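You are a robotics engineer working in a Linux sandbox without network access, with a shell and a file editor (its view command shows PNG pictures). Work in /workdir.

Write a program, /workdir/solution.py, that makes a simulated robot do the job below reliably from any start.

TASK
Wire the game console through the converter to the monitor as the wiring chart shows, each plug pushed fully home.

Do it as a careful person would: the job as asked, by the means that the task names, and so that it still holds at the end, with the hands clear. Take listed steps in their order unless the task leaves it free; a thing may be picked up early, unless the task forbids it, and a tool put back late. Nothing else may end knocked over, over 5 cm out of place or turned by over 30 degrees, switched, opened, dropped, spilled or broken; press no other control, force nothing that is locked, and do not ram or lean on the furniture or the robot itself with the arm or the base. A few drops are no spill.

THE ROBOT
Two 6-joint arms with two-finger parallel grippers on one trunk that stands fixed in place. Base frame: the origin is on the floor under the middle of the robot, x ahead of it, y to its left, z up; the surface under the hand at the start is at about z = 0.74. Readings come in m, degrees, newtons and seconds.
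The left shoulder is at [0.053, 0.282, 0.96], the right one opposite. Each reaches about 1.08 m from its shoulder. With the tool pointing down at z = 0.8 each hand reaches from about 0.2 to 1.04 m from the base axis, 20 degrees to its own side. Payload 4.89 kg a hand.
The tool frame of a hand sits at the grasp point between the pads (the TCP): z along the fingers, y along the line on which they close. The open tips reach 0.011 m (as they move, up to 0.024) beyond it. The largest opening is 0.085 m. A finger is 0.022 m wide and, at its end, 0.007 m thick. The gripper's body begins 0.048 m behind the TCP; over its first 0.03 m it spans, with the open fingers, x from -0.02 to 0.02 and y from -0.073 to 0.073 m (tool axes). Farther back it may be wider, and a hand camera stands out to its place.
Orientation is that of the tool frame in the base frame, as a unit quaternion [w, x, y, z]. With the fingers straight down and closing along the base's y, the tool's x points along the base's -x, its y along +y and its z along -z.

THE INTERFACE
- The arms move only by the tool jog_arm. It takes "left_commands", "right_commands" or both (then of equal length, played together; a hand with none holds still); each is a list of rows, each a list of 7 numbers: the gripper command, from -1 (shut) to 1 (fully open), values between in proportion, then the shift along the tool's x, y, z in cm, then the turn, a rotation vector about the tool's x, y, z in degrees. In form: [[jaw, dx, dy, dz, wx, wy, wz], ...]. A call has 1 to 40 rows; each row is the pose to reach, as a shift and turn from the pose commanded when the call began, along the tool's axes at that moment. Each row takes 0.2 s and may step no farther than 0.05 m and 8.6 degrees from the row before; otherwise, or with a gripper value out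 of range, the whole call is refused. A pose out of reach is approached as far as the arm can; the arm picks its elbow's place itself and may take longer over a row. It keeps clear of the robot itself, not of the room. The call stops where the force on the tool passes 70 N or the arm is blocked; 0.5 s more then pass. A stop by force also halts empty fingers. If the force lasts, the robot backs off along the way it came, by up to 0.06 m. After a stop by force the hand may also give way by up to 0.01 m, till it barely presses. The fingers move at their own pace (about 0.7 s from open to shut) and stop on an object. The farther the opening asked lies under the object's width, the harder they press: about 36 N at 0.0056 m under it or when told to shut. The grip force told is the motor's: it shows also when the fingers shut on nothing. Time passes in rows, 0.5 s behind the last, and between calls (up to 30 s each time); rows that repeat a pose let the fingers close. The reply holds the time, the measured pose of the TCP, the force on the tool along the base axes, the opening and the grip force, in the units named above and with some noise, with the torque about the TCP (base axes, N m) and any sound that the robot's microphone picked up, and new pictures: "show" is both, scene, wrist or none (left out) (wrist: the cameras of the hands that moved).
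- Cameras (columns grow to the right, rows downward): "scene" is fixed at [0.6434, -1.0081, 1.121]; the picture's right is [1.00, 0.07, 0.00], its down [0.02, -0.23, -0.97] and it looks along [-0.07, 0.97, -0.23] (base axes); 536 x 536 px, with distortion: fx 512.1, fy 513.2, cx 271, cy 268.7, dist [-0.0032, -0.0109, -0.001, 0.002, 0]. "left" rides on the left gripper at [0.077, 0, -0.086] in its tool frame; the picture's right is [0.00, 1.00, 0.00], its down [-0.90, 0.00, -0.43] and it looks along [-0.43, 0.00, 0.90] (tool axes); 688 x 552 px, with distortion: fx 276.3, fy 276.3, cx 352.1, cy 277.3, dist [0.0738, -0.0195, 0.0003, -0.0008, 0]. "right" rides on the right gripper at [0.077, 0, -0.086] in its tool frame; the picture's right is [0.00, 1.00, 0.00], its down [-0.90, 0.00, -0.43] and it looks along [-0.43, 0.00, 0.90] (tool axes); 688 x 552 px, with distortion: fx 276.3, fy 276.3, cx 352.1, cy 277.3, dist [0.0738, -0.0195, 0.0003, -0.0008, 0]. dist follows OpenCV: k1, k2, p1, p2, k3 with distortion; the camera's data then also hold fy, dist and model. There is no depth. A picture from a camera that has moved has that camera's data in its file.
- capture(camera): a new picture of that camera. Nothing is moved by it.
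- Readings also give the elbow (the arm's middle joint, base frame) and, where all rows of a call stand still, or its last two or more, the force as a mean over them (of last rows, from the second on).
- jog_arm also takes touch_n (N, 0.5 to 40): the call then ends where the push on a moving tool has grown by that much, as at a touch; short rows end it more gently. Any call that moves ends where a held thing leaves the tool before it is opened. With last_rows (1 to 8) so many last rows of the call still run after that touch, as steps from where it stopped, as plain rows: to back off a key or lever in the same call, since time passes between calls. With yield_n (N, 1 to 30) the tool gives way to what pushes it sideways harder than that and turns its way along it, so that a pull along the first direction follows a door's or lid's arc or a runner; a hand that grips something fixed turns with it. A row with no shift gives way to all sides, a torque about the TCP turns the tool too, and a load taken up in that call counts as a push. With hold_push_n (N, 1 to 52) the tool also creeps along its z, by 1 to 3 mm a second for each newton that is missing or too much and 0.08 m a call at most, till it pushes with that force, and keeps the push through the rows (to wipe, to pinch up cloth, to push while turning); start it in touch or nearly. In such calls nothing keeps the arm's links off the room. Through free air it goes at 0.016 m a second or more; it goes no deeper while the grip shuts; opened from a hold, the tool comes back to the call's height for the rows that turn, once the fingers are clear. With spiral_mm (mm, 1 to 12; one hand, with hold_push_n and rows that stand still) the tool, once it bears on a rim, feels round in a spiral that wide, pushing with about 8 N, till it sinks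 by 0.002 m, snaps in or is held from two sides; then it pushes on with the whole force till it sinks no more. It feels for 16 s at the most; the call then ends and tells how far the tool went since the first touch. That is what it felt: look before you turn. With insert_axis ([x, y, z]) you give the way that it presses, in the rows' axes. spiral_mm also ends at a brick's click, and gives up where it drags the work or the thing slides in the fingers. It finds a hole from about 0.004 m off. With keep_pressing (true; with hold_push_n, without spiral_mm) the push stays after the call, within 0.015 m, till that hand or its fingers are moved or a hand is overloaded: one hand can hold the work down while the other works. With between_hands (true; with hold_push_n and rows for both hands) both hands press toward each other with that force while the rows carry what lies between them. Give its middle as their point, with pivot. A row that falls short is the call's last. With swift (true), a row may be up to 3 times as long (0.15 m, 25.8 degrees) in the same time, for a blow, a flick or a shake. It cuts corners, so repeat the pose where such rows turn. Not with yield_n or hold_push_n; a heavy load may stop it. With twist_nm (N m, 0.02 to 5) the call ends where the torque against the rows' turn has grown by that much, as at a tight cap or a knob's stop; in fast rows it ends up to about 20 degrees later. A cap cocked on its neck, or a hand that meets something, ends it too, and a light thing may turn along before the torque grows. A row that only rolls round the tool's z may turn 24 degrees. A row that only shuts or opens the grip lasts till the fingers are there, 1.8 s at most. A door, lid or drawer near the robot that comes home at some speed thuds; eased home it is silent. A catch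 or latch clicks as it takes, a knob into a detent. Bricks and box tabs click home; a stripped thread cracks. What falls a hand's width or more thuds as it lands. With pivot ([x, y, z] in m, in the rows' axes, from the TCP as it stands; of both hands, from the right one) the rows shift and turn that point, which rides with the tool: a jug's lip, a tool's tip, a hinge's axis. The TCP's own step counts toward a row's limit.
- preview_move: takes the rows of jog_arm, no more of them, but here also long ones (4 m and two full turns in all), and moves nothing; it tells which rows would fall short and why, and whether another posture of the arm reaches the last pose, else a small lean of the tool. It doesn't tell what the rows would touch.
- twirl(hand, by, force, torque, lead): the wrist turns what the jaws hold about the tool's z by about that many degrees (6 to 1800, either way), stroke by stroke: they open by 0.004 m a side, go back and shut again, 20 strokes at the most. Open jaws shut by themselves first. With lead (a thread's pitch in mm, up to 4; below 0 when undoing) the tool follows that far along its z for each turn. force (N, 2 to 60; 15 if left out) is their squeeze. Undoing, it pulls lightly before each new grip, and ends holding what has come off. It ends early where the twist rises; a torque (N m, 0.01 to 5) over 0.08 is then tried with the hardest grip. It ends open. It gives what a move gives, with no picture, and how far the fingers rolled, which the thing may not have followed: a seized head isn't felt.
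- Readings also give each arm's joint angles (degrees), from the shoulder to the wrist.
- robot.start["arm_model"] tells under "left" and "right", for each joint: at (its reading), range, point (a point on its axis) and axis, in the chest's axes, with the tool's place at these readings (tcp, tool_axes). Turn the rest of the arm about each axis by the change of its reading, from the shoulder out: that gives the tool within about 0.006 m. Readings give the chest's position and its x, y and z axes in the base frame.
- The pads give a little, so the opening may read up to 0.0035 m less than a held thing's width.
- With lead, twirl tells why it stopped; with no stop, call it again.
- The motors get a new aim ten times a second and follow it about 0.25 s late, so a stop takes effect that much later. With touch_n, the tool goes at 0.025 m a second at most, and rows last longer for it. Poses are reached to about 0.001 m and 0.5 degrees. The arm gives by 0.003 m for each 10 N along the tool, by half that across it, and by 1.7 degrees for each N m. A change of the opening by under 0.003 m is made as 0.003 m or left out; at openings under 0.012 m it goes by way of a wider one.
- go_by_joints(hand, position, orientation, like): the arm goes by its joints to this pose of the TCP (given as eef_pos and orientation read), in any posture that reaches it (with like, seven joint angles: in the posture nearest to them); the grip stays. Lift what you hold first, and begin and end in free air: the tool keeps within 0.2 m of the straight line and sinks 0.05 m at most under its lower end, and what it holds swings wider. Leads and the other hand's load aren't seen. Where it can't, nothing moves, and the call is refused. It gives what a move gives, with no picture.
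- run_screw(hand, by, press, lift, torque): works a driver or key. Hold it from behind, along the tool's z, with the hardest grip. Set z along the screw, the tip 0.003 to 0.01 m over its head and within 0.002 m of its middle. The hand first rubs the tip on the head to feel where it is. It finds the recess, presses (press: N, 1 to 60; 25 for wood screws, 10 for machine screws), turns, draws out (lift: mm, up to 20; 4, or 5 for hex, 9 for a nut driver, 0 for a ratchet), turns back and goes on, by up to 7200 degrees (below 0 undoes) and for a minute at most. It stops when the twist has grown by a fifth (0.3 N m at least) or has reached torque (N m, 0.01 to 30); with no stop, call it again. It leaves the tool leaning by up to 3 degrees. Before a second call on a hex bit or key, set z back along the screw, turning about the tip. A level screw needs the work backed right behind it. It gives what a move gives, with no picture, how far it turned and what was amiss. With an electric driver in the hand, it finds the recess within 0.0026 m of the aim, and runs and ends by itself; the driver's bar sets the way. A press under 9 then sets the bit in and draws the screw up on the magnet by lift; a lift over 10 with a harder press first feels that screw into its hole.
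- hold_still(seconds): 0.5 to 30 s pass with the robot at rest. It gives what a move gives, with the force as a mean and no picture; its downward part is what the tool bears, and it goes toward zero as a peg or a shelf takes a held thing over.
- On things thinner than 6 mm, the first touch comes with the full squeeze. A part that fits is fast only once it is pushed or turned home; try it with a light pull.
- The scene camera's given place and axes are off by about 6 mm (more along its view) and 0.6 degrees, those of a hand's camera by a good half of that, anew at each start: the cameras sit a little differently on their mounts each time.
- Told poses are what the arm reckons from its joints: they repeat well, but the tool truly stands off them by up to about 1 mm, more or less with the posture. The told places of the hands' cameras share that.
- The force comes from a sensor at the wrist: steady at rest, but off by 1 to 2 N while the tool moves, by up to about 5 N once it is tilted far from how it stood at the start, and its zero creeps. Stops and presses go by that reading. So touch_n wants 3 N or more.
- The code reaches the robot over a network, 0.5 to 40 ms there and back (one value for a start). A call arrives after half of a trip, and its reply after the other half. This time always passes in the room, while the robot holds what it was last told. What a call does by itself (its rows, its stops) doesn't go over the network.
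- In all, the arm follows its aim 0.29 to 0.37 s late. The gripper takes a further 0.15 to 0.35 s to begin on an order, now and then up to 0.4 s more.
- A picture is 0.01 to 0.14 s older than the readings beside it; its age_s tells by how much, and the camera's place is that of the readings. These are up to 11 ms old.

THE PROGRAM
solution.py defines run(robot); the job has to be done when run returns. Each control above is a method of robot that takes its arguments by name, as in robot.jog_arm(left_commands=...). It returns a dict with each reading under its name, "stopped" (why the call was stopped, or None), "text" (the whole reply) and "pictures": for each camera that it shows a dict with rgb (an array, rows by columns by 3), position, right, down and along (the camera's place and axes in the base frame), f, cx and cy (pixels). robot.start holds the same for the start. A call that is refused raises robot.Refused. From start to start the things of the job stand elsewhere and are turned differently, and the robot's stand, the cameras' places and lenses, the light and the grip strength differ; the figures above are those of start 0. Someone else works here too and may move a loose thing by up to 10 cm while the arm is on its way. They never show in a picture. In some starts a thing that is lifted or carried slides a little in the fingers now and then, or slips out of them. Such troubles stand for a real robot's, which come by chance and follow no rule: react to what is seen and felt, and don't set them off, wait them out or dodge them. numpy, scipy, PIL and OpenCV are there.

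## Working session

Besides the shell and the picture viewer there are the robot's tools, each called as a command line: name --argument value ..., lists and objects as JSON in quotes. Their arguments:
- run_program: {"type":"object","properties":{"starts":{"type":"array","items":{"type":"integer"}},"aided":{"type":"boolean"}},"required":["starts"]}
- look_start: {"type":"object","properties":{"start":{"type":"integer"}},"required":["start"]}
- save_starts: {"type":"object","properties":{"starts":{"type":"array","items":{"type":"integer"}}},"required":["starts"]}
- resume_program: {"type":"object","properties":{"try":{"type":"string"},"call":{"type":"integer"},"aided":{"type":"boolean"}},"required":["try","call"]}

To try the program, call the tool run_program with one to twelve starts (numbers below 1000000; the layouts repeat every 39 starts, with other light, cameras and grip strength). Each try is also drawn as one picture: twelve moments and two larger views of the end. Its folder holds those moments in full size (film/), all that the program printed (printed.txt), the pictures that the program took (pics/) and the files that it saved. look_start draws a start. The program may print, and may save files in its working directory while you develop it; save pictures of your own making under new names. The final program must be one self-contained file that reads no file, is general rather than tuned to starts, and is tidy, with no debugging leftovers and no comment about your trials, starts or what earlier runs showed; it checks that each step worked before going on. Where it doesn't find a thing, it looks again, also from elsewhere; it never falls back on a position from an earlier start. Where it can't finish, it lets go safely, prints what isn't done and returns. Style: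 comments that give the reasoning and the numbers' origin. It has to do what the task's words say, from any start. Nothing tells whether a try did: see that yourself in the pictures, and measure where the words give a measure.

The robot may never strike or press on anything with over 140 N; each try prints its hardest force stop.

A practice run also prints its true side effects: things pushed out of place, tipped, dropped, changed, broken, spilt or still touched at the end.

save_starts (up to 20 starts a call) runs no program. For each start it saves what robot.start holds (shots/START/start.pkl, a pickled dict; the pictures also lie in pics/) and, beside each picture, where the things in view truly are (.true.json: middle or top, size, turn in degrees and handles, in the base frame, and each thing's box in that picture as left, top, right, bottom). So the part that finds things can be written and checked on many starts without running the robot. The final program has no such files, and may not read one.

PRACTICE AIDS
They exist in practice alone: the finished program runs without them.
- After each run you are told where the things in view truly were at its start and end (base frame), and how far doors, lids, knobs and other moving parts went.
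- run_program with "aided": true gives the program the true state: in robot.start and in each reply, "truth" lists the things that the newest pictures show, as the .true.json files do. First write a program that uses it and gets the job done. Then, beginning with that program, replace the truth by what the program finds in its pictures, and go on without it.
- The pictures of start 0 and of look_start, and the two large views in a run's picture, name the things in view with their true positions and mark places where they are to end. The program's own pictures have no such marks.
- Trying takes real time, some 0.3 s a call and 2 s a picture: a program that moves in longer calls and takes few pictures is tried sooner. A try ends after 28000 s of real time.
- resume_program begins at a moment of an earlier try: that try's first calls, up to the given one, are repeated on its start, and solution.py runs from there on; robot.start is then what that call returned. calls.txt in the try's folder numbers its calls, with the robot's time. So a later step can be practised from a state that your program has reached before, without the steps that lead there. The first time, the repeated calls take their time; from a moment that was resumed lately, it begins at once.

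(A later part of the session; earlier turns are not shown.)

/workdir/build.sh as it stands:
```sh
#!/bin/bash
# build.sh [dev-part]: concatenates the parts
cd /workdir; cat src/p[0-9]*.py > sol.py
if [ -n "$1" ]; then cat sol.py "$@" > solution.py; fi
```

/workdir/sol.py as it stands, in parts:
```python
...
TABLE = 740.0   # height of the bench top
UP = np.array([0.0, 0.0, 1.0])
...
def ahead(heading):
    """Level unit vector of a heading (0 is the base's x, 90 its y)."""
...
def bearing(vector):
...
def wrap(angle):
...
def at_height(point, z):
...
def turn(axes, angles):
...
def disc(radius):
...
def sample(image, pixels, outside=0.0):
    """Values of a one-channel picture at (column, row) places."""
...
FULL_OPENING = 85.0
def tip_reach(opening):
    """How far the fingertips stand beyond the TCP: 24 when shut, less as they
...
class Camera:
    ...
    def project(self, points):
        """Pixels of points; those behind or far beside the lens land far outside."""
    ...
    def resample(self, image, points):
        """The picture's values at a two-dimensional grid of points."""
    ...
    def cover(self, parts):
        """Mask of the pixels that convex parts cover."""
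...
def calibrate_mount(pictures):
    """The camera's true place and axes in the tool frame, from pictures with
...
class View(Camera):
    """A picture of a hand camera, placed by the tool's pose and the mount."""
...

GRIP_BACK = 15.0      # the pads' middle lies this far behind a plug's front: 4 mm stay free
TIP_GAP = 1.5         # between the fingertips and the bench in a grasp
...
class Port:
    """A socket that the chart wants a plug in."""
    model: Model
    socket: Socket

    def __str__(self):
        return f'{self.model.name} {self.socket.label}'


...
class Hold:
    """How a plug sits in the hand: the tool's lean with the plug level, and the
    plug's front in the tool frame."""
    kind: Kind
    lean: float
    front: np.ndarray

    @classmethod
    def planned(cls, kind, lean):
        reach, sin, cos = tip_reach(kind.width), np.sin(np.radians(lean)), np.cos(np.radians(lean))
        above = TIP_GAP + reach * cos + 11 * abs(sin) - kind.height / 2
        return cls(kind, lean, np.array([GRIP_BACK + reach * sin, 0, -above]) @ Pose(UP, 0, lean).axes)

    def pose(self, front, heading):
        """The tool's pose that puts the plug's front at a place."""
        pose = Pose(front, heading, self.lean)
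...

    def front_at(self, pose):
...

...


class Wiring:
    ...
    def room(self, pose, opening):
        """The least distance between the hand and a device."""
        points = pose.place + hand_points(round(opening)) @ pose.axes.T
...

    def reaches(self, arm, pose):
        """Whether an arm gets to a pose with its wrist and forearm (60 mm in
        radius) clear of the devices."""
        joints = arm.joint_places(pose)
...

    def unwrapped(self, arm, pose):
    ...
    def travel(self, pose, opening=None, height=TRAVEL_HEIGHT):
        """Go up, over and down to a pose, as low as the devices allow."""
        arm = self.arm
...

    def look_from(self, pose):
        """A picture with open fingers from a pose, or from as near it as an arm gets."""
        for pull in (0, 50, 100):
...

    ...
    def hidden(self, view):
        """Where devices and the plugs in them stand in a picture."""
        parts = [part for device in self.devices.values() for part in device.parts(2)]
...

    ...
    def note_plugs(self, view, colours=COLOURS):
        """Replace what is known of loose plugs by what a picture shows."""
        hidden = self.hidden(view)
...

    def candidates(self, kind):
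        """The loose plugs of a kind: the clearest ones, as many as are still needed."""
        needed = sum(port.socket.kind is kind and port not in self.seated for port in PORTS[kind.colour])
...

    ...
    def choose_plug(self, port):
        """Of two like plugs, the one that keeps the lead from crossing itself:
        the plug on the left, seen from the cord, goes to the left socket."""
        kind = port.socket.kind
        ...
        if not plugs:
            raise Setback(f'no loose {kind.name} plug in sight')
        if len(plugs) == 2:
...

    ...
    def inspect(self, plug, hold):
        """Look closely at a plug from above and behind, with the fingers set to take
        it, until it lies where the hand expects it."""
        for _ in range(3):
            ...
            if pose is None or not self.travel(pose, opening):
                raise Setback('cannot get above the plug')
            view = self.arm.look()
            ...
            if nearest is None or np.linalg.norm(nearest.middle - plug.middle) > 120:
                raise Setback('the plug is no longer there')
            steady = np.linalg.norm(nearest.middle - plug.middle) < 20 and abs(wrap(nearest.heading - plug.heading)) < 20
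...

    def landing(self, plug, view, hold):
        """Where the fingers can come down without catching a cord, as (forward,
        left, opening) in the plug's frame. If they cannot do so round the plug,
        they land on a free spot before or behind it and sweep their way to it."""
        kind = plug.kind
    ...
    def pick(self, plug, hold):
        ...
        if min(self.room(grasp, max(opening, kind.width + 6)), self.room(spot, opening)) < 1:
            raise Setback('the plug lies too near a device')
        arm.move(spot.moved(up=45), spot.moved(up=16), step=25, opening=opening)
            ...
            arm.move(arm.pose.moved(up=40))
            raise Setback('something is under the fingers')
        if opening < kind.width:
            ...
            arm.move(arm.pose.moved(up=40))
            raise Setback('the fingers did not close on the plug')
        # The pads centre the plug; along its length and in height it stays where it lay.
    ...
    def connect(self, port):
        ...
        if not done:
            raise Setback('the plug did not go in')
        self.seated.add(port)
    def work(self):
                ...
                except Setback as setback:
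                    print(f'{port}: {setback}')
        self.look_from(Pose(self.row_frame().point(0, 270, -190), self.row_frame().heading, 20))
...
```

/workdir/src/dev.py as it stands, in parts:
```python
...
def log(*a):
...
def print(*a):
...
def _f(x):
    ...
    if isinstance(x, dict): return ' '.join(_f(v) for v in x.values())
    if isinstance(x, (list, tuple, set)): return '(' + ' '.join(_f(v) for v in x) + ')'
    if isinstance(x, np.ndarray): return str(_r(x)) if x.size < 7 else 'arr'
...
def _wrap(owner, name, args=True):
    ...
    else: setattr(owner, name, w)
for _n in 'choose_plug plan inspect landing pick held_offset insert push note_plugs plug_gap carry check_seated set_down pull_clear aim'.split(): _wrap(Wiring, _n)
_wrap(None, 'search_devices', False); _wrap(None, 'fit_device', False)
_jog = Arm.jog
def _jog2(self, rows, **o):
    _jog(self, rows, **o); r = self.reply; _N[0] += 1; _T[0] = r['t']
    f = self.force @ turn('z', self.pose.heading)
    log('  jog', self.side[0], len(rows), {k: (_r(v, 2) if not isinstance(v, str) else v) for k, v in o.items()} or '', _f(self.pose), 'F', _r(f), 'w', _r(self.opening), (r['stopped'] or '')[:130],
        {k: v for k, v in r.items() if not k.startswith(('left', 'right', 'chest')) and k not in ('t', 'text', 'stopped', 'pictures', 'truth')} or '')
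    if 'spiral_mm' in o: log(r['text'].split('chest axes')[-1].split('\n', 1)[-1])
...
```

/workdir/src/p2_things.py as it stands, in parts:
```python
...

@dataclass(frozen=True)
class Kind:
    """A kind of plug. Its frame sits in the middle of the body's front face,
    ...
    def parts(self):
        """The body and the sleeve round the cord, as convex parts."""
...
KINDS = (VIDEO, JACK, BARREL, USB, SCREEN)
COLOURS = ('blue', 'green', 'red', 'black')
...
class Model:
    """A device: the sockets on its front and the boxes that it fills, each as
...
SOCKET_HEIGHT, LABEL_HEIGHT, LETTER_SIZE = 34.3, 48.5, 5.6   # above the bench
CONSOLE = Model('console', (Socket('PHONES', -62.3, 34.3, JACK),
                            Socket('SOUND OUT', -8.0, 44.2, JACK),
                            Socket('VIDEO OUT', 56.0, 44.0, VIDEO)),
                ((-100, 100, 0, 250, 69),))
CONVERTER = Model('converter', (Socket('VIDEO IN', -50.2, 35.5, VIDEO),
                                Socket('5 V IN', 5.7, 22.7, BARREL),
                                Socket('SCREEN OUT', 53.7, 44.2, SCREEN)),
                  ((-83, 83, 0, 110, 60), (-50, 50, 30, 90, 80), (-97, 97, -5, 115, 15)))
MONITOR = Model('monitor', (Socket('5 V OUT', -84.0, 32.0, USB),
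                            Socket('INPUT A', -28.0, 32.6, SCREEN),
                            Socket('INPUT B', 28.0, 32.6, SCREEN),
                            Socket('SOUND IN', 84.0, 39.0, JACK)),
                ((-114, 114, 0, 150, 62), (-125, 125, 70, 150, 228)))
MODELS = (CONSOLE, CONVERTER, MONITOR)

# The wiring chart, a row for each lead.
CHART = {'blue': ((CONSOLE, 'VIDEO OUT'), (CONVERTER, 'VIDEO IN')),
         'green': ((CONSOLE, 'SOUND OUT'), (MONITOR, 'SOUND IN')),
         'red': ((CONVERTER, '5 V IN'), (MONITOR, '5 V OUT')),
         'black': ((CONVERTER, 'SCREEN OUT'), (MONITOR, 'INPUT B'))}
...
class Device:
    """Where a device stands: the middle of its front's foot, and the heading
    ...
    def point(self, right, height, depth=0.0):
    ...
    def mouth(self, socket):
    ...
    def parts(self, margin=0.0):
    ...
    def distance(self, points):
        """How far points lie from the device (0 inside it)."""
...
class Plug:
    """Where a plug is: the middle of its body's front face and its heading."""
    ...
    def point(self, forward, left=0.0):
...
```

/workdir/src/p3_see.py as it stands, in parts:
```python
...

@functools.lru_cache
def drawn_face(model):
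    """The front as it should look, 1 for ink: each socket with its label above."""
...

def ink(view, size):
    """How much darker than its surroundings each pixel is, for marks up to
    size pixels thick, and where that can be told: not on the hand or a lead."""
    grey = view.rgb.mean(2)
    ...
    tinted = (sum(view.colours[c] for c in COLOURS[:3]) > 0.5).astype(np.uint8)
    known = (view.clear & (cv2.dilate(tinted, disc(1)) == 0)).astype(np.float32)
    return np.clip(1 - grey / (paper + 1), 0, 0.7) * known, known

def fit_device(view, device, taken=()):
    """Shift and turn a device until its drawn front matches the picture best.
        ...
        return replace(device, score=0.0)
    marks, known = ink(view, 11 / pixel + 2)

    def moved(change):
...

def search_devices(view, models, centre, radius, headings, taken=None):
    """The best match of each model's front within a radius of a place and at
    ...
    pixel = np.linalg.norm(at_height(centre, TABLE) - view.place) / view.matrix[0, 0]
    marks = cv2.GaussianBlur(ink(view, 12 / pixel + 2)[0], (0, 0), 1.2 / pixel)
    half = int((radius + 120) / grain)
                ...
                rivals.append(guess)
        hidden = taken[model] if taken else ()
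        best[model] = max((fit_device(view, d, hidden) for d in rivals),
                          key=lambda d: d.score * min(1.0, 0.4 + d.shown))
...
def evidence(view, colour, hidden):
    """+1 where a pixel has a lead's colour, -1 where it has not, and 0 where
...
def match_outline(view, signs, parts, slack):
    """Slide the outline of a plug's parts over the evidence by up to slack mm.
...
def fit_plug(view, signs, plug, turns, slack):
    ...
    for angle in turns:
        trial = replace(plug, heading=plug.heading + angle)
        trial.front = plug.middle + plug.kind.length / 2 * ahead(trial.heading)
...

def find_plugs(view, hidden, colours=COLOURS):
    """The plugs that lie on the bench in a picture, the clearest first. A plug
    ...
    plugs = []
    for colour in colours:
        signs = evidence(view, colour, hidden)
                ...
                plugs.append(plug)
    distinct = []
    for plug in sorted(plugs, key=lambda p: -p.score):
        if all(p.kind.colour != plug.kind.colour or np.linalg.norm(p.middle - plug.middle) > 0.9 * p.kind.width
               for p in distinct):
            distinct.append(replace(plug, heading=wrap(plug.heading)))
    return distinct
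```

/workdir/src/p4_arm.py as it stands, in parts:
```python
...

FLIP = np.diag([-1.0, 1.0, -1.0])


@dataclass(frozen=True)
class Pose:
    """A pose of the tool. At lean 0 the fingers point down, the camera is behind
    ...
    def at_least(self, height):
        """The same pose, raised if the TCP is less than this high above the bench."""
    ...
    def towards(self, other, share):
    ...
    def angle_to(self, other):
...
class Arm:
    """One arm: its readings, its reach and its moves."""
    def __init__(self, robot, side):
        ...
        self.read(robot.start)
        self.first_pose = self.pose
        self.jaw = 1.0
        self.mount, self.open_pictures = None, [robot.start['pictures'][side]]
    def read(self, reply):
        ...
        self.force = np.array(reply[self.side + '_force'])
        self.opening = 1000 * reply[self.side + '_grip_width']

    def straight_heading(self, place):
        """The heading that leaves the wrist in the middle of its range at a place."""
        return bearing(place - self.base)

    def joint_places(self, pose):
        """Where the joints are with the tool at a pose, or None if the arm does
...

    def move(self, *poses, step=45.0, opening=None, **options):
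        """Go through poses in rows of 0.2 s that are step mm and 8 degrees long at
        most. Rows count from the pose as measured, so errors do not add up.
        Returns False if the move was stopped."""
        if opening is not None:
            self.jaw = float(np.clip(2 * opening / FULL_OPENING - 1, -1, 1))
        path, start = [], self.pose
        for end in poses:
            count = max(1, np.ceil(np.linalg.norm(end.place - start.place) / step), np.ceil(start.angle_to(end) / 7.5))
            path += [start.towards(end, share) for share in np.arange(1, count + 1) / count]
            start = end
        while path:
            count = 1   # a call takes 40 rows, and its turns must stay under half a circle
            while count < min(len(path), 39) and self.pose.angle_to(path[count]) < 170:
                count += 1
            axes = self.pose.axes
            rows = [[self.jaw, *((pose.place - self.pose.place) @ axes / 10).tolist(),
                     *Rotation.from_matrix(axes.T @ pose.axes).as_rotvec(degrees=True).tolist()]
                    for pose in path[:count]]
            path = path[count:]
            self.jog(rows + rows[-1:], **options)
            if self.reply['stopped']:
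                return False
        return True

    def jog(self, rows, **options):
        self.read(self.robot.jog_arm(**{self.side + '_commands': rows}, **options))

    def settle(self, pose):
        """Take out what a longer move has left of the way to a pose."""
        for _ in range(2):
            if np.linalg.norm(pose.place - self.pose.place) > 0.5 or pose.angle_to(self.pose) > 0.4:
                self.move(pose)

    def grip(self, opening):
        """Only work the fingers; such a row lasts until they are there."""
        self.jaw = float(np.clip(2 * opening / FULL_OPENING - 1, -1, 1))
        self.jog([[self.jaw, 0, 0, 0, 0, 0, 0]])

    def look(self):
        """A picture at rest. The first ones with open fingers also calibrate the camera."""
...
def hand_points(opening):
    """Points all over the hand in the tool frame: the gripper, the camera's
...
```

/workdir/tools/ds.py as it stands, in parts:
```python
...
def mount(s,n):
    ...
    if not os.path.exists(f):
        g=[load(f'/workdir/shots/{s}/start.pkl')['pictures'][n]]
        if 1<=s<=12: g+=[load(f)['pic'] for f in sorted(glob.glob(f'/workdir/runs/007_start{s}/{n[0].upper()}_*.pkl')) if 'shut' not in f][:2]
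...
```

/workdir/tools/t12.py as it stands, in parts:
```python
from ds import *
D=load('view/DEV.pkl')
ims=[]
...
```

View /workdir/view/a.png

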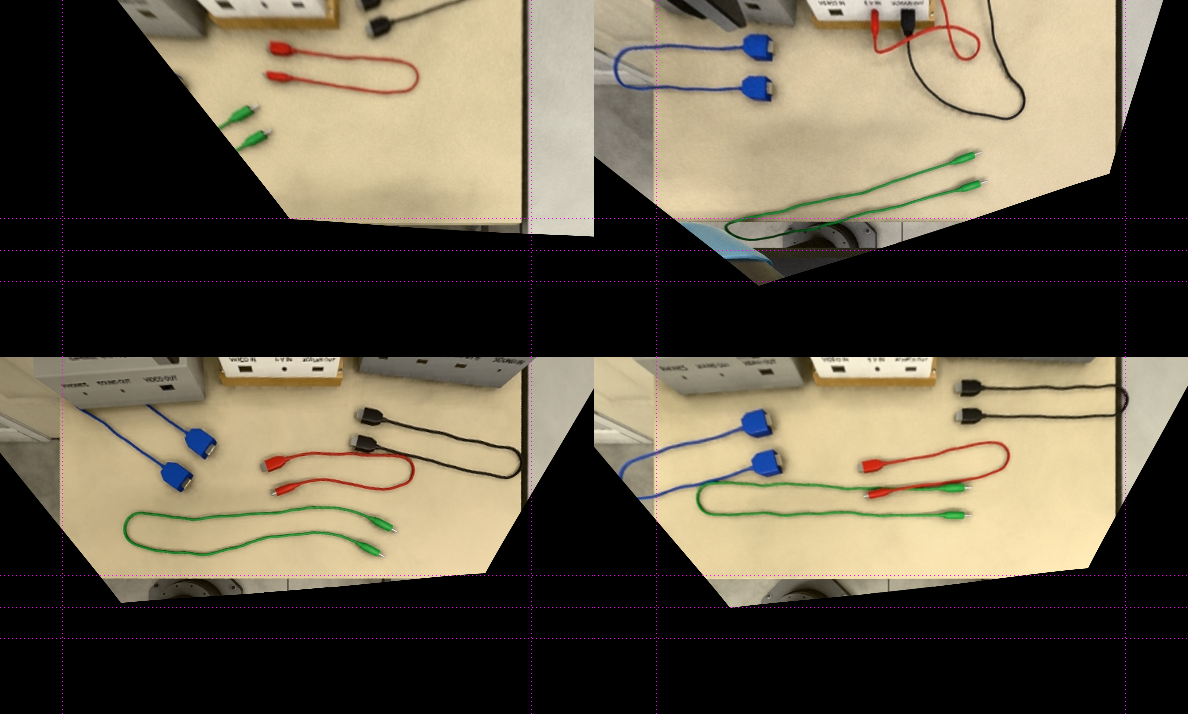

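```bash
cd /workdir
python - <<'E'
import re
def sub(f,a,b):
    s=open(f).read(); assert s.count(a)==1,(f,a,s.count(a)); open(f,'w').write(s.replace(a,b))
f='src/p2_things.py'
sub(f,"((-83, 83, 0, 110, 60), (-50, 50, 30, 90, 80), (-97, 97, -5, 115, 15)))","((-85, 85, 0, 101, 63), (-35, 50, 45, 82, 80), (-97, 97, -2, 112, 12)))")
sub(f,"((-114, 114, 0, 150, 62), (-125, 125, 70, 150, 228)))","((-114, 114, 0, 150, 62), (-114, 114, 90, 150, 226)))")
sub(f,"MODELS = (CONSOLE, CONVERTER, MONITOR)\n","""MODELS = (CONSOLE, CONVERTER, MONITOR)
# The converter is screwed to the bench; the bench's edges as such a box from it.
BENCH = Model('bench', (), ((-355, 385, -305, 335, 30),))
""")
sub(f,"@dataclass\nclass Device","@dataclass(eq=False)\nclass Device")
sub(f,"@dataclass\nclass Plug","@dataclass(eq=False)\nclass Plug")
f='src/p3_see.py'
sub(f,'''def ink(view, size):
    """How much darker than its surroundings each pixel is, for marks up to
    size pixels thick, and where that can be told: not on the hand or a lead."""''','''def ink(view, hidden, size):
    """How much darker than its surroundings each pixel is, for marks up to size
    pixels thick, and where that can be told: not on the hand, a lead or what is hidden."""''')
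sub(f,"known = (view.clear & (","known = (view.clear & ~hidden & (")
sub(f,"def fit_device(view, device, taken=()):","def fit_device(view, hidden, device, taken):")
sub(f,"ink(view, 11 / pixel + 2)","ink(view, hidden, 11 / pixel + 2)")
sub(f,"def search_devices(view, models, centre, radius, headings, taken=None):","def search_devices(view, hidden, models, centre, radius, headings, taken):")
sub(f,"ink(view, 12 / pixel + 2)","ink(view, hidden, 12 / pixel + 2)")
sub(f,"""        hidden = taken[model] if taken else ()
        best[model] = max((fit_device(view, d, hidden) for d in rivals),""","""        best[model] = max((fit_device(view, hidden, d, taken[model]) for d in rivals),""")
f='src/p4_arm.py'
sub(f,"self.first_pose = self.pose\n","self.first_pose = self.aim = self.pose\n        self.arrivals = 1   # how many readings the estimate of the aim rests on\n")
s=open(f).read()
a=s.index("    def move(self, *poses"); b=s.index("@functools.lru_cache\ndef hand_points")
s=s[:a]+'''    def move(self, *poses, step=45.0, opening=None, **options):
        """Go through poses in rows of 0.2 s that are step mm and 8 degrees long at
        most. Returns False if the move was stopped."""
        if opening is not None:
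            self.jaw = float(np.clip(2 * opening / FULL_OPENING - 1, -1, 1))
        path, start = [], self.aim
        for end in poses:
            count = np.ceil(max(np.linalg.norm(end.place - start.place) / step, start.angle_to(end) / 7.5) - 0.01)
            path += [start.towards(end, share) for share in np.arange(1, count + 1) / count]
            start = end
        while path:
            count = 1   # a call takes 40 rows, and its turns must stay under half a circle
            while count < min(len(path), 39) and self.aim.angle_to(path[count]) < 170:
                count += 1
            self.jog(path[:count] + [path[count - 1]], **options)
            path = path[count:]
            if self.reply['stopped']:
                return False
        return True

    def jog(self, poses, **options):
        """One call. Its rows count from the arm's aim, which is not told. Each
        arrival in free air shows the aim to within a millimetre, so they are averaged."""
        axes, goal = self.aim.axes, poses[-1]
        rows = [[self.jaw, *((pose.place - self.aim.place) @ axes / 10).tolist(),
                 *Rotation.from_matrix(axes.T @ pose.axes).as_rotvec(degrees=True).tolist()] for pose in poses]
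        self.read(self.robot.jog_arm(**{self.side + '_commands': rows}, **options))
        load = np.linalg.norm(self.force)
        if (self.reply['stopped'] or 'hold_push_n' in options or goal.angle_to(self.pose) > 3
                or np.linalg.norm(goal.place - self.pose.place) > 3 + GIVE * load):
            goal, self.arrivals = self.pose, 1
        elif load < 4 and goal is not self.aim:
            self.arrivals = min(self.arrivals + 1, 4)
            goal = goal.towards(self.pose, 1 / self.arrivals)
        self.aim = goal

    def grip(self, opening):
        """Only work the fingers; such a row lasts until they are there."""
        self.jaw = float(np.clip(2 * opening / FULL_OPENING - 1, -1, 1))
        self.jog([self.aim])

    def look(self):
        """A picture at rest. The first ones with open fingers also calibrate the camera."""
        self.jog([self.aim] * 2, show='wrist')
        picture = self.reply['pictures'][self.side]
        fresh = self.opening > FULL_OPENING - 0.5 and len(self.open_pictures) < 4
        if fresh:
            self.open_pictures.append(picture)
        if fresh or self.mount is None:
            self.mount = calibrate_mount(self.open_pictures)
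        return View(picture, self.pose.place, self.pose.axes, self.mount, self.opening)


'''+s[b:]
s=s.replace("FLIP = np.diag([-1.0, 1.0, -1.0])\n","FLIP = np.diag([-1.0, 1.0, -1.0])\nGIVE = 0.3   # mm that the arm gives way for each newton\n")
s=s.replace("@dataclass(frozen=True)\nclass Pose","@dataclass(frozen=True, eq=False)\nclass Pose")
s=s.replace("""        self.opening = 1000 * reply[self.side + '_grip_width']
""","""        self.opening = 1000 * reply[self.side + '_grip_width']
        self.snapped = 'snap' in str(reply.get('heard'))
""")
open(f,'w').write(s)
E
cat > src/p5_job.py <<'E'


# -------------------------------------------------------------------- the job

GRIP_BACK = 15.0      # the pads' middle lies this far behind a plug's front: 4 mm stay free
TIP_GAP = 1.5         # between the fingertips and the bench in a grasp
TRAVEL_HEIGHT = 110   # of the TCP: the fingertips pass over the devices and all cords
SLACK = 10.0          # by which the fingers open wider than a plug


class Setback(Exception):
    """A step did not work and has to be tried afresh."""


@dataclass(frozen=True)
class Port:
    """A socket that the chart wants a plug in."""
    model: Model
    socket: Socket

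    def __str__(self):
        return f'{self.model.name} {self.socket.label}'


PORTS = {colour: [Port(model, next(s for s in model.sockets if s.label == label)) for model, label in ends]
         for colour, ends in CHART.items()}
# The leads that lie nearest the devices go first, so that fewer cords come to
# run over loose plugs. A lead's first plug is the one that draws its loop
# towards the middle of the bench; otherwise the loop could slide off the edge.
ORDER = [PORTS[colour][end] for colour, first in (('black', 0), ('red', 0), ('blue', 1), ('green', 1))
         for end in (first, 1 - first)]


@dataclass(frozen=True)
class Hold:
    """How a plug sits in the hand: the tool's lean with the plug level, and the
    plug's front in the tool frame."""
    kind: Kind
    lean: float
    front: np.ndarray

    @classmethod
    def planned(cls, kind, lean):
        reach, sin, cos = tip_reach(kind.width), np.sin(np.radians(lean)), np.cos(np.radians(lean))
        above = TIP_GAP + reach * cos + 11 * abs(sin) - kind.height / 2
        return cls(kind, lean, np.array([GRIP_BACK + reach * sin, 0, -above]) @ Pose(UP, 0, lean).axes)

    def pose(self, plug):
        """The tool's pose that has a plug at its place in the fingers."""
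        pose = Pose(plug.front, plug.heading, self.lean)
        return replace(pose, place=plug.front - pose.axes @ self.front)

    def parts_at(self, pose):
        axes = turn('ZYX', [pose.heading, self.lean - pose.lean, pose.roll])
        return [pose.place + pose.axes @ self.front + part @ axes.T for part in self.kind.parts()]


class Wiring:
    def __init__(self, robot):
        self.arms = [Arm(robot, 'right'), Arm(robot, 'left')]
        self.arm = None        # the one at work; the other is parked
        self.devices = {}
        self.loose = []        # plugs seen lying on the bench
        self.seated = set()    # ports that hold their plug

    # -- getting about

    def room(self, pose, opening):
        """The least distance between the hand and a device."""
        points = pose.place + hand_points(round(opening)) @ pose.axes.T
        return min((device.distance(points).min() for device in self.devices.values()), default=np.inf)

    def reaches(self, arm, pose):
        """Whether an arm gets to a pose with its wrist and forearm (60 mm in
        radius) clear of the devices."""
        joints = arm.joint_places(arm.unwrapped(pose))
        if joints is None:
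            return False
        spots = np.vstack([joints[4:], (2 * joints[4] + joints[3]) / 3])
        return all(device.distance(spots).min() > 65 for device in self.devices.values())

    def park(self, arm):
        """Draw a hand back towards its own shoulder, swung 45 degrees outward."""
        heading = bearing(arm.first_pose.place - arm.base) + 45 * np.sign(arm.base[1])
        parked = Pose(at_height(arm.base + 290 * ahead(heading), TABLE + 400), heading)
        arm.move(arm.aim.at_least(TRAVEL_HEIGHT), arm.aim.at_least(280), parked, opening=FULL_OPENING)

    def use(self, arm):
        if arm is not self.arm:
            self.park(next(other for other in self.arms if other is not arm))
            self.arm = arm

    def use_arm_for(self, *poses):
        """Put an arm to work that reaches all these poses, if there is one."""
        for arm in sorted(self.arms, key=lambda a: a is not self.arm):
            if all(self.reaches(arm, pose) for pose in poses):
                self.use(arm)
                return True
        return False

    def travel(self, pose, opening=None, height=TRAVEL_HEIGHT, **options):
        """Go up, over and down to a pose, as low as the devices allow."""
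        arm = self.arm
        pose = arm.unwrapped(pose)
        if len(self.devices) < len(MODELS):
            height = 270   # over the tallest, wherever it stands
        for level in (height, height + 50, height + 100, 290):
            start, end = arm.aim.at_least(level), pose.at_least(level)
            if all(self.room(start.towards(end, share), max(arm.opening, opening or 0)) > 8
                   for share in np.linspace(0, 1, 15)):
                break
        if opening is not None and arm.aim.place[2] < TABLE + 80:
            arm.move(start)   # the fingers change their opening only above the cords
        for path in ((start, end, pose), (pose,)):
            if not arm.move(*path, opening=opening, **options):
                return False
            if np.linalg.norm(arm.pose.place - pose.place) < 4 and arm.pose.angle_to(pose) < 3:
                return True
        return False

    def look_from(self, pose):
        """A picture with open fingers from a pose, or from as near it as an arm gets."""
        for shift in (0, 50, 100):
            for arm in sorted(self.arms, key=lambda a: a is not self.arm):
                outward = at_height(pose.place - arm.base, 0)
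                reach = np.linalg.norm(outward)   # 550 is the middle of its range
                near = replace(pose, place=pose.place + np.sign(550 - reach) * shift * outward / reach)
                if self.reaches(arm, near) and self.room(near, FULL_OPENING) > 15:
                    self.use(arm)
                    self.travel(near, FULL_OPENING)
                    return arm.look()
        return None

    # -- the devices

    def taken(self):
        return {model: [port.socket for port in self.seated if port.model is model] for model in MODELS}

    def seated_plug(self, port):
        device = self.devices[port.model]
        return Plug(port.socket.kind, device.mouth(port.socket), device.heading)

    def behind_devices(self, view, but=None):
        """Mask of the pixels that the known devices fill."""
        return view.cover([part for model, device in self.devices.items() if model is not but
                           for part in device.parts(2)]) > 0

    def spot_devices(self, view):
        """Add the missing devices that a picture shows. A front that is partly
        hidden counts only once the others, which could be taken for it, are known."""
        facing = self.arm.pose.heading
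        while len(self.devices) < len(MODELS):
            missing = [model for model in MODELS if model not in self.devices]
            found = search_devices(view, self.behind_devices(view), missing, view.place + 300 * ahead(facing),
                                   420, facing + np.arange(-60, 61, 2), self.taken())
            for device in sorted(found.values(), key=lambda d: -d.score):
                inside = device.point(np.arange(-70, 71, 10), 30, 10)
                if (device.score > 0.86 and device.shown > (0.85 if len(missing) > 1 else 0.45)
                        and all(other.distance(inside).min() > 0 for other in self.devices.values())):
                    self.devices[device.model] = device
            if len(self.devices) + len(missing) == len(MODELS):
                return

    def find_devices(self):
        """Look over the bench until each device's front has been seen. The hands
        start above the work, so the search starts between them."""
        middle = at_height(sum(arm.first_pose.place for arm in self.arms) / 2, TABLE + 270)
        for swing, aside, back in ((0, 0, 60), (0, -150, 60), (0, 150, 60), (-35, 0, 60), (35, 0, 60),
                                   (0, 0, -60), (-35, -150, 0), (35, 150, 0), (0, 0, 160)):
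            missing = [model for model in MODELS if model not in self.devices]
            if not missing:
                return
            pose = Pose(middle, 20 + swing, 25).moved(-back, aside)
            if self.devices:   # the devices stand in a row, some 220 mm apart
                known = self.devices.get(CONVERTER) or next(iter(self.devices.values()))
                along = 220 * (MODELS.index(missing[0]) - MODELS.index(known.model))
                pose = Pose(known.point(along, 270, -120), known.heading + swing, 25).moved(-back, aside / 2)
            view = self.look_from(pose)
            if view is not None:
                self.spot_devices(view)
        if len(self.devices) < len(MODELS):
            raise Setback('a device is not in sight')

    def refit(self, view, model, held=()):
        """Update a device's place from a close picture; False if it is not there."""
        hidden = self.behind_devices(view, model) | (cv2.dilate(view.cover(held), disc(5)) > 0)
        device = fit_device(view, hidden, self.devices[model], self.taken()[model])
        if device.score < 0.8:
            device = search_devices(view, hidden, [model], device.origin, 130,
                                    device.heading + np.arange(-30, 31, 2), self.taken())[model]
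            if device.score < 0.88 or device.shown < 0.45:
                return False
        self.devices[model] = device
        return True

    def access(self, monitor):
        """How far the converter stands from the hand and the cord at the
        monitor's nearest socket."""
        socket = monitor.model.sockets[0]
        home = Hold.planned(socket.kind, 0).pose(Plug(socket.kind, monitor.mouth(socket), monitor.heading))
        hand = hand_points(round(socket.kind.width + SLACK)) @ home.axes.T
        cord = monitor.point(socket.offset - 4, SOCKET_HEIGHT, np.arange(-80, 0, 10))
        points = np.vstack([home.place + hand, home.moved(-socket.kind.tip - 12).place + hand, cord])
        return self.devices[CONVERTER].distance(points).min()

    def slide_path(self):
        """The shortest slide of the monitor to its right that frees its sockets. On
        the way it is turned into line as far as two fingers can, 0.3 degrees a mm."""
        converter, depth = self.devices[CONVERTER], MONITOR.boxes[0][3]
        path = [self.devices[MONITOR]]
        while self.access(path[-1]) < 12 and len(path) < 30:
            last = path[-1]
            middle = last.point(5, 0, depth / 2)
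            for angle in (np.clip(wrap(converter.heading - last.heading), -1.5, 1.5), 0):
                heading = last.heading + angle
                step = replace(last, origin=middle - depth / 2 * ahead(heading), heading=heading)
                if converter.distance(step.point(np.arange(-114, 115, 4), 0)).min() > 4:
                    break
            path.append(step)
        return path

    def make_room(self):
        """Where the monitor stands behind the converter, slide it out sideways,
        with both fingertips against the side of its base."""
        opening = 70

        def against(monitor, gap=0):
            pose = Pose(UP, monitor.heading - 90, 18)   # the lean keeps the hand off the screen
            return replace(pose, place=monitor.point(-114 - gap, 32, 62) - pose.axes @ [-11, 0, tip_reach(opening)])

        for _ in range(3):
            if self.access(self.devices[MONITOR]) > 3:
                return
            path = self.slide_path()
            start = against(path[0], 12)
            if (self.room(start, opening) < 2 or not self.use_arm_for(start, against(path[-1]))
                    or not self.travel(start.moved(up=70), opening)):
                raise Setback('cannot get beside the monitor')
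            arm = self.arm
            if arm.move(arm.near(start), step=10, touch_n=8):
                arm.move(*(arm.near(against(monitor, -3)) for monitor in path), step=5, touch_n=38)
            arm.move(arm.aim.moved(-15), arm.aim.moved(-15, 0, 80))
            self.devices[MONITOR] = path[-1]
            view = self.look_from(Pose(path[-1].point(0, 200, -130), path[-1].heading, 20))
            if view is None or not self.refit(view, MONITOR):
                del self.devices[MONITOR]
                self.find_devices()
            else:
                self.note_plugs(view)

    # -- the loose plugs

    def hidden(self, view):
        """Where devices and the plugs in them stand in a picture."""
        plugs = view.cover([part for port in self.seated for part in self.seated_plug(port).parts()])
        return self.behind_devices(view) | (cv2.dilate(plugs, disc(3)) > 0)

    def note_plugs(self, view):
        """Replace what is known of loose plugs by what a picture shows."""
        hidden = self.hidden(view)
        sure = (view.clear & ~hidden).astype(np.float32)
        bench = replace(self.devices[CONVERTER], model=BENCH)
        seen = [plug for plug in find_plugs(view, hidden) if bench.distance(plug.middle) < 5]
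        kept = [plug for plug in self.loose if sample(sure, view.project(plug.parts()[0])).mean() < 0.9]
        self.loose = distinct(seen + kept)
        return seen

    def candidates(self, kind):
        """The loose plugs of a kind: the clearest ones, as many as are still needed."""
        needed = sum(port.socket.kind is kind and port not in self.seated for port in ORDER)
        return [plug for plug in self.loose if plug.kind is kind][:needed], needed

    def survey(self, kinds):
        """Look over the bench before the devices until the plugs of these kinds are clear."""
        row = self.devices[CONVERTER]
        for along, out, height, swing in ((0, 150, 270, 0), (-170, 110, 210, 0), (190, 110, 210, 0),
                                          (-120, 230, 200, -20), (140, 230, 200, 20),
                                          (-260, 120, 230, 50), (260, 90, 250, -30)):
            if all(len(plugs) == needed and all(p.score > 0.66 for p in plugs)
                   for plugs, needed in map(self.candidates, kinds)):
                return
            view = self.look_from(Pose(row.point(along, height, -out), row.heading + swing, 10))
            if view is not None:
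                self.note_plugs(view)

    def choose_plug(self, port):
        """Of two like plugs, the one that keeps the lead from crossing itself:
        the plug on the left, seen from the cord, goes to the left socket."""
        kind = port.socket.kind
        self.survey([kind])
        plugs, _ = self.candidates(kind)
        if not plugs:
            raise Setback(f'no loose {kind.name} plug in sight')
        if len(plugs) == 2:
            pointing = bearing(ahead(plugs[0].heading) + ahead(plugs[1].heading))
            plugs.sort(key=lambda plug: -plug.front @ ahead(pointing + 90))
            return plugs[PORTS[kind.colour].index(port)]
        return plugs[0]

    # -- taking a plug

    def plan(self, plug, port):
        """Put an arm to work that reaches both the plug and the socket, and say
        how it is to hold the plug. Leaning the hand lengthens its reach."""
        for lean in (0, 10, 20, 30):
            hold = Hold.planned(plug.kind, lean)
            grasp = hold.pose(plug)
            if self.use_arm_for(grasp, grasp.moved(up=60), hold.pose(self.seated_plug(port)).moved(8)):
                return hold
        raise Setback('no arm reaches both the plug and the socket')

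    def inspect(self, plug):
        """Look closely at a plug from above and behind, with the fingers set to take
        it, until it lies where the hand expects it."""
        opening = plug.kind.width + SLACK
        for _ in range(3):
            grasp = Hold.planned(plug.kind, 0).pose(plug)
            above = [replace(grasp, lean=lean).moved(forward, 0, up)
                     for lean in (0, 15) for up in (65, 90, 130) for forward in (35, 10, -15)]
            pose = next((p for p in above if self.room(p, opening) > 8 and self.use_arm_for(p)), None)
            if pose is None or not self.travel(pose, opening):
                raise Setback('cannot get above the plug')
            view = self.arm.look()
            seen = [p for p in self.note_plugs(view) if p.kind is plug.kind]
            nearest = min(seen, key=lambda p: np.linalg.norm(p.middle - plug.middle), default=None)
            if nearest is None or np.linalg.norm(nearest.middle - plug.middle) > 120:
                self.loose = [p for p in self.loose if p is not plug]
                raise Setback('the plug is no longer there')
            steady = np.linalg.norm(nearest.middle - plug.middle) < 20 and abs(wrap(nearest.heading - plug.heading)) < 20
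            plug = nearest
            if steady:
                break
        return plug, view

    def drag_clear(self, plug):
        """Draw a plug out from beside a device, where the hand is too wide to take
        it. Facing the device the shut fingers are slim; they come down behind the
        plug or, where there is no gap, on top of it."""
        arm = self.arm
        device = min(self.devices.values(), key=lambda d: d.distance(plug.middle + 20 * UP))
        heading = min(device.heading + np.arange(0, 360, 45),
                      key=lambda h: device.distance(plug.middle + 20 * UP + 5 * ahead(h)))
        top = Pose(at_height(plug.middle, TABLE + TIP_GAP + tip_reach(0) + 2), heading, 10).moved(-4)
        across = abs(np.sin(np.radians(plug.heading - heading)))
        behind = top.moved(across * plug.kind.width / 2 + (1 - across) * plug.kind.length + 14)
        spots = [behind] + [top.moved(-back) for back in range(0, 20, 3)]
        spot = next((p for p in spots if self.room(p, 0) > 2 and self.reaches(arm, p)), None)
        if spot is None or not self.travel(spot.moved(up=50), 0):
            raise Setback('cannot get at the plug beside a device')
        spot = arm.near(spot)
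        arm.move(spot.moved(up=20))
        if arm.move(spot, step=3, touch_n=5):
            arm.move(arm.aim.moved(-60), step=8, touch_n=12)
        else:
            arm.move(arm.aim.moved(-45), step=5, hold_push_n=7)
        arm.move(arm.aim.moved(3, 0, 40))
        return replace(plug, front=plug.front - 35 * ahead(heading))

    def landing(self, plug, view, hold):
        """Where the fingers can come down without catching a cord, as (forward,
        left, opening) in the plug's frame. If they cannot do so round the plug,
        they land on a free spot before or behind it and sweep their way to it."""
        kind = plug.kind
        forward, left = np.meshgrid(np.arange(-110.0, 91), np.arange(-60.0, 61))
        own = cv2.dilate(view.cover(plug.parts()), disc(4)) > 0
        leads = sum(view.colours[c] * (~own if c == kind.colour else 1) for c in COLOURS) * ~self.hidden(view)
        leads = cv2.morphologyEx(leads.astype(np.float32), cv2.MORPH_OPEN, disc(1))
        ground = plug.point(forward, left) + (3 - kind.height / 2) * UP
        clutter = view.resample(leads, ground) > 0.5
        unseen = view.resample(view.clear.astype(np.float32), ground) < 0.5

        def count(mask, x0, x1, middle, inner, outer):
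            return mask[(forward >= x0) & (forward <= x1) & (abs(left - middle) >= inner) & (abs(left - middle) <= outer)].sum()

        grip, grasp = -GRIP_BACK, hold.pose(plug)
        covered = count(clutter, grip, kind.tip, 0, 0, kind.width / 2) > 6
        for opening in (kind.width + SLACK, kind.width + 6):
            if (not covered and count(clutter, grip - 13, grip + 13, 0, 0, opening / 2 + 8) <= 6
                    and self.room(grasp, opening) > 2):
                return grip, 0.0, opening
        options = []
        for x in np.arange(kind.tip + 15, kind.tip + 46, 5):
            for y in np.arange(-15, 16, 3):
                options.append((count(clutter, x - 13, x + 13, y, 0, 9.5) + 0.1 * count(unseen, x - 13, x + 13, y, 0, 9.5)
                                + 0.2 * (x - kind.tip) + 0.5 * abs(y), x, y, 0.0))
        for x in np.arange(-kind.length - 20, -kind.length - 41, -5):
            cord = view.resample(view.colours[kind.colour], ground)[:, abs(forward[0] - x) <= 11].mean(1) * (abs(left[:, 0]) < 15)
            y = cord @ left[:, 0] / (cord.sum() + 1e-6)
            others = clutter & (view.resample(view.colours[kind.colour], ground) < 0.3)
            options.append((count(clutter, x - 13, x + 13, y, 4.5, 14) + count(others, x - 13, x + 13, y, 0, 4.5)
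                            + 15 + 0.2 * (-x - kind.length) + 100 * covered, x, y, 10.0))
        for _, x, y, opening in sorted(options):
            spot = grasp.moved(x - grip, y)
            if self.room(spot, kind.width + 8) > 2 and self.reaches(self.arm, spot):
                return x, y, opening
        return grip, 0.0, kind.width + 6

    def pick(self, port):
        """Grip the plug for a port where it lies. Returns that plug and the hold."""
        plug = self.choose_plug(port)
        kind = plug.kind
        for _ in range(3):
            plug, view = self.inspect(plug)
            if self.room(Hold.planned(kind, 0).pose(plug), kind.width + 8) > 2:
                break
            plug = self.drag_clear(plug)
        else:
            raise Setback('the plug lies too near a device')
        looked = self.arm
        hold = self.plan(plug, port)
        arm = self.arm
        if arm is not looked:
            plug, view = self.inspect(plug)
        forward, left, opening = self.landing(plug, view, hold)
        grasp = arm.unwrapped(hold.pose(plug))
        spot = grasp.moved(forward + GRIP_BACK, left)
        if abs(grasp.heading - arm.aim.heading) > 90:
            self.travel(spot.moved(up=65))
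        arm.move(spot.moved(up=45), spot.moved(up=16), step=25, opening=opening)
        if not arm.move(spot, step=4, touch_n=8):
            arm.move(arm.aim.moved(up=40))
            raise Setback('something is under the fingers')
        if opening < kind.width:
            arm.grip(kind.width + 8)
            arm.move(grasp.moved(forward + GRIP_BACK), grasp, step=8)
        arm.grip(0)
        if not -2.5 < arm.opening - kind.width < 1.5:
            self.let_go(kind)
            raise Setback('the fingers did not close on the plug')
        # The pads centre the plug; along its length and in height it stays where it lay.
        front = (plug.front - arm.pose.place) @ arm.pose.axes
        return plug, replace(hold, front=front * [1, 0, 1])

    def let_go(self, kind):
        """Ease off any push, so that the hand does not spring forward, and lift away."""
        arm = self.arm
        load = -arm.force @ ahead(arm.pose.heading)
        if load > 6:
            arm.move(arm.aim.moved(-GIVE * (load - 3)))
        arm.grip(kind.width + SLACK)
        arm.move(arm.aim.moved(-3, 0, 58), step=20)

    def holds(self, kind):
        return self.arm.opening > kind.width - 4

    def put_back(self, plug, hold):
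        """Lay a held plug down again where it was taken from."""
        arm = self.arm
        if self.holds(hold.kind):
            grasp = arm.unwrapped(hold.pose(plug))
            self.travel(grasp.moved(up=25), height=100, touch_n=10)
            arm.move(replace(arm.aim, place=at_height(arm.aim.place, grasp.place[2])), step=4, touch_n=6)
        else:
            self.loose = [p for p in self.loose if p is not plug]
        self.let_go(hold.kind)

    # -- plugging it in

    def offset(self, view, kind, parts, hidden):
        """How well a plug matches its expected outline in a picture, and by how
        much it seems to lie further ahead."""
        score, shift = match_outline(view, evidence(view, kind.colour, hidden), parts, 14)
        middle, sleeve = parts[0].mean(0), parts[1].mean(0)
        along = (middle - sleeve) / np.linalg.norm(middle - sleeve)
        per_mm = view.project(middle + along) - view.project(middle)
        return score, shift @ per_mm / (per_mm @ per_mm)

    def aim_at(self, hold, port):
        """Carry the plug to above and before its socket, look at both, and return
        the pose that has it home. The carry stops if a cord pulls."""
        arm, kind = self.arm, hold.kind
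        for _ in range(3):
            home = hold.pose(self.seated_plug(port))
            watch = replace(home, lean=max(home.lean, 12)).moved(-kind.tip - 22, 0, 45)
            arrived = self.travel(watch, height=100, touch_n=7)
            if not self.holds(kind):
                raise Setback('the plug slipped out of the fingers')
            if not arrived:
                raise Setback('the carry was held up')
            view = arm.look()
            held = hold.parts_at(arm.pose)
            score, slide = self.offset(view, kind, held, np.zeros(view.shape, bool))
            if score < 0.35 or abs(slide) > 3:
                raise Setback('the plug has moved in the fingers')
            if not self.refit(view, port.model, held):
                del self.devices[port.model]
                raise Setback('the device is no longer there')
            if port.model is MONITOR and self.access(self.devices[MONITOR]) < 1:
                raise Setback('the converter is in the way')
            seen = hold.pose(self.seated_plug(port))
            if np.linalg.norm(seen.place - home.place) < 15:
                return arm.near(seen)
        raise Setback('the device does not stay put')

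    def press_home(self, home):
        """Push until the plug snaps in. The aim lies only so far beyond home that
        the arm's give makes some 25 N: the monitor slides from about 20 N on."""
        arm = self.arm
        way = (home.place - arm.aim.place) @ ahead(home.heading)
        arm.move(arm.aim.moved(way + 8), step=1.5, touch_n=24)
        return arm.snapped

    def insert(self, hold, port):
        """Straight in as seen; failing that, by feeling for the socket."""
        arm, kind = self.arm, hold.kind
        for feel in (False, True, True):
            home = self.aim_at(hold, port)
            ready = home.moved(-kind.tip - 6)
            if not arm.move(ready.moved(-5, 0, 8), ready, step=20):
                raise Setback('something is in the way before the socket')
            if feel:
                arm.jog([arm.aim] * 5, hold_push_n=10, spiral_mm=5,
                        insert_axis=(ahead(home.heading) @ arm.aim.axes).tolist())
            if arm.snapped or self.press_home(home):
                return
            arm.move(arm.aim.moved(-kind.tip - 20), step=4)
        raise Setback('the plug did not go in')

    def connect(self, port):
        self.find_devices()
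        self.make_room()
        plug, hold = self.pick(port)
        try:
            self.insert(hold, port)
        except Setback:
            self.put_back(plug, hold)
            raise
        self.let_go(hold.kind)
        self.loose = [p for p in self.loose if p is not plug]
        self.seated.add(port)

    # -- the whole

    def check(self):
        """Look at each device and strike off the ports whose plug is not home."""
        for model in MODELS:
            device = self.devices[model]
            view = self.look_from(Pose(device.point(0, 130, -55), device.heading, 10))
            if view is None or not self.refit(view, model):
                continue
            for port in [port for port in self.seated if port.model is model]:
                plug = self.seated_plug(port)
                score, slide = self.offset(view, plug.kind, plug.parts(), np.zeros(view.shape, bool))

    def work(self):
        self.find_devices()
        self.make_room()
        self.survey(KINDS)
        for port in ORDER:
            for _ in range(4):
                try:
                    self.connect(port)
                    break
                except Setback as setback:
                    print(f'{port}: {setback}')
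        self.check()
        row = self.devices[CONVERTER]
        self.look_from(Pose(row.point(0, 270, -190), row.heading, 20))


def run(robot):
    Wiring(robot).work()
E
python - <<'E'
def sub(f,a,b):
    s=open(f).read(); assert s.count(a)==1,(f,a,s.count(a)); open(f,'w').write(s.replace(a,b))
f='/workdir/src/p4_arm.py'
sub(f,'''    def straight_heading(self, place):
        """The heading that leaves the wrist in the middle of its range at a place."""
        return bearing(place - self.base)
''','''    def unwrapped(self, pose):
        """The same pose with the heading that is nearest the middle of the wrist's range."""
        middle = bearing(pose.place - self.base)
        return replace(pose, heading=middle + wrap(pose.heading - middle))

    def near(self, pose):
        """The same pose with the heading that takes the least turn from here."""
        return replace(pose, heading=self.aim.heading + wrap(pose.heading - self.aim.heading))
''')
f='/workdir/src/p3_see.py'
sub(f,'''    distinct = []
    for plug in sorted(plugs, key=lambda p: -p.score):
        if all(p.kind.colour != plug.kind.colour or np.linalg.norm(p.middle - plug.middle) > 0.9 * p.kind.width
               for p in distinct):
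            distinct.append(replace(plug, heading=wrap(plug.heading)))
    return distinct
''','''    return distinct(plugs)
''')
sub(f,'''def find_plugs(view, hidden, colours=COLOURS):''','''def distinct(plugs):
    """The plugs, the clearest first, without those that are a clearer one over again."""
    kept = []
    for plug in sorted(plugs, key=lambda p: -p.score):
        if all(p.kind.colour != plug.kind.colour or np.linalg.norm(p.middle - plug.middle) > 0.9 * p.kind.width
               for p in kept):
            kept.append(plug)
    return kept


def find_plugs(view, hidden):''')
sub(f,"    for colour in colours:","    for colour in COLOURS:")
sub(f,"trial = replace(plug, heading=plug.heading + angle)","trial = replace(plug, heading=wrap(plug.heading + angle))")
f='/workdir/src/dev.py'
sub(f,"for _n in 'choose_plug plan inspect landing pick held_offset insert push note_plugs plug_gap carry check_seated set_down pull_clear aim'.split(): _wrap(Wiring, _n)","for _n in 'choose_plug plan inspect landing pick offset press_home note_plugs drag_clear put_back aim_at slide_path'.split(): _wrap(Wiring, _n, _n in ('choose_plug', 'offset'))")
sub(f,"_wrap(None, 'search_devices', False); _wrap(None, 'fit_device', False)","""_wrap(None, 'search_devices', False)
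_refit = Wiring.refit
def _refit2(self, view, model, held=()):
    b = self.devices[model]; r = _refit(self, view, model, held); log('refit', _f(b), '->', r, _f(self.devices[model])); return r
Wiring.refit = _refit2""")
sub(f,"(r['stopped'] or '')[:130],","(r['stopped'] or '').split('): ', 1)[-1][:70],")
sub(f,"if not k.startswith(('left', 'right', 'chest'))","if not k.startswith(('left', 'right', 'chest', 'stop'))")
sub(f,"    if isinstance(x, (list, tuple, set)): return","    if isinstance(x, list) and x and isinstance(x[0], np.ndarray): return ''\n    if isinstance(x, list) and x and isinstance(x[0], Device): return _f((x[0], x[-1]))\n    if isinstance(x, (list, tuple, set)): return")
E
./build.sh src/dev.py; cat > tools/t15.py <<'E'
from ds import *
class R: start=load('shots/30/start.pkl')
D=load('view/DEV.pkl')
for s,m in ((30,(146,132,-1)),(14,(99,114,-19)),(24,(176,53,-36)),(26,(224,-22,-2)),(22,(224,7,-3))):
    R.start=load(f'shots/{s}/start.pkl'); W=Wiring(R)
    o,h=D[s][:2]
    if s==14: o,h=np.array([711,24.3,740]),0
    c=Device(CONVERTER,at_height(o,740),h); W.devices={CONVERTER:c,MONITOR:Device(MONITOR,c.point(m[0],0,m[1]),h+m[2]),CONSOLE:Device(CONSOLE,c.point(-217,0,0),h)}
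    p=W.slide_path(); e=p[-1]
    def against(monitor, gap=0):
        pose = Pose(UP, monitor.heading - 90, 18)
        return replace(pose, place=monitor.point(-114 - gap, 32, 62) - pose.axes @ [-11, 0, tip_reach(70)])
    print(s,W.access(p[0]),len(p),np.round((e.origin-c.origin)@np.array([ahead(h-90),ahead(h)]).T),e.heading-h,W.room(against(p[0],12),70),[W.reaches(a,against(p[0],12)) for a in W.arms],[W.reaches(a,against(e)) for a in W.arms])
E
python tools/t15.py
```

```text
30 0.0 14 [212. 132.] 4.163336342344337e-17 8.274969156737212 [True, False] [False, False]
14 0.0 26 [221.  72.] -16.0 8.27496915673726 [False, False] [False, False]
24 0.0 9 [215.  26.] -30.0 8.27496915673726 [False, True] [False, False]
26 27.825514522719764 1 [224. -22.] -2.0 0.0 [True, True] [True, True]
22 20.27903264457827 1 [224.   7.] -3.0 0.0 [True, True] [True, True]
```

```bash
cd /workdir; cat >> tools/t15.py <<'E'
    if len(p)>1:
      for a in W.arms:
        for mm in (p[0],e):
            j=a.joint_places(a.unwrapped(against(mm)))
            if j is None: print('   ',a.side,'no IK',np.round(against(mm).place-a.base)); continue
            sp=np.vstack([j[4:],(2*j[4]+j[3])/3])
            print('   ',a.side,np.round(mm.distance(sp)),np.round((sp-mm.origin)@np.array([ahead(mm.heading-90),ahead(mm.heading),UP]).T).tolist())
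E
python tools/t15.py
```

```text
30 0.0 14 [212. 132.] 4.163336342344337e-17 8.274969156737212 [True, False] [False, False]
    right [140. 165.  65. 264.] [[-81.0, -43.0, 272.0], [-207.0, -38.0, 272.0], [-173.0, 62.0, 178.0], [-84.0, -134.0, 365.0]]
    right [152. 170.  65. 272.] [[-94.0, -57.0, 268.0], [-219.0, -37.0, 268.0], [-173.0, 62.0, 178.0], [-108.0, -145.0, 363.0]]
    left no IK [ 646. -814. -177.]
    left no IK [ 644. -879. -177.]
14 0.0 26 [221.  72.] -16.0 8.27496915673726 [False, False] [False, False]
    right no IK [ 866.  447. -177.]
    right no IK [ 819.  330. -177.]
    left no IK [ 866. -393. -177.]
    left no IK [ 819. -510. -177.]
24 0.0 9 [215.  26.] -30.0 8.27496915673726 [False, True] [False, False]
    right no IK [ 840.  495. -177.]
    right no IK [ 835.  452. -177.]
    left [258. 176.  65. 353.] [[-355.0, 8.0, 263.0], [-235.0, -33.0, 263.0], [-173.0, 62.0, 178.0], [-395.0, -110.0, 305.0]]
    left [256. 181.  65. 356.] [[-362.0, 33.0, 259.0], [-249.0, -26.0, 259.0], [-173.0, 62.0, 178.0], [-419.0, -77.0, 300.0]]
26 27.825514522719764 1 [224. -22.] -2.0 0.0 [True, True] [True, True]
22 20.27903264457827 1 [224.   7.] -3.0 0.0 [True, True] [True, True]
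```

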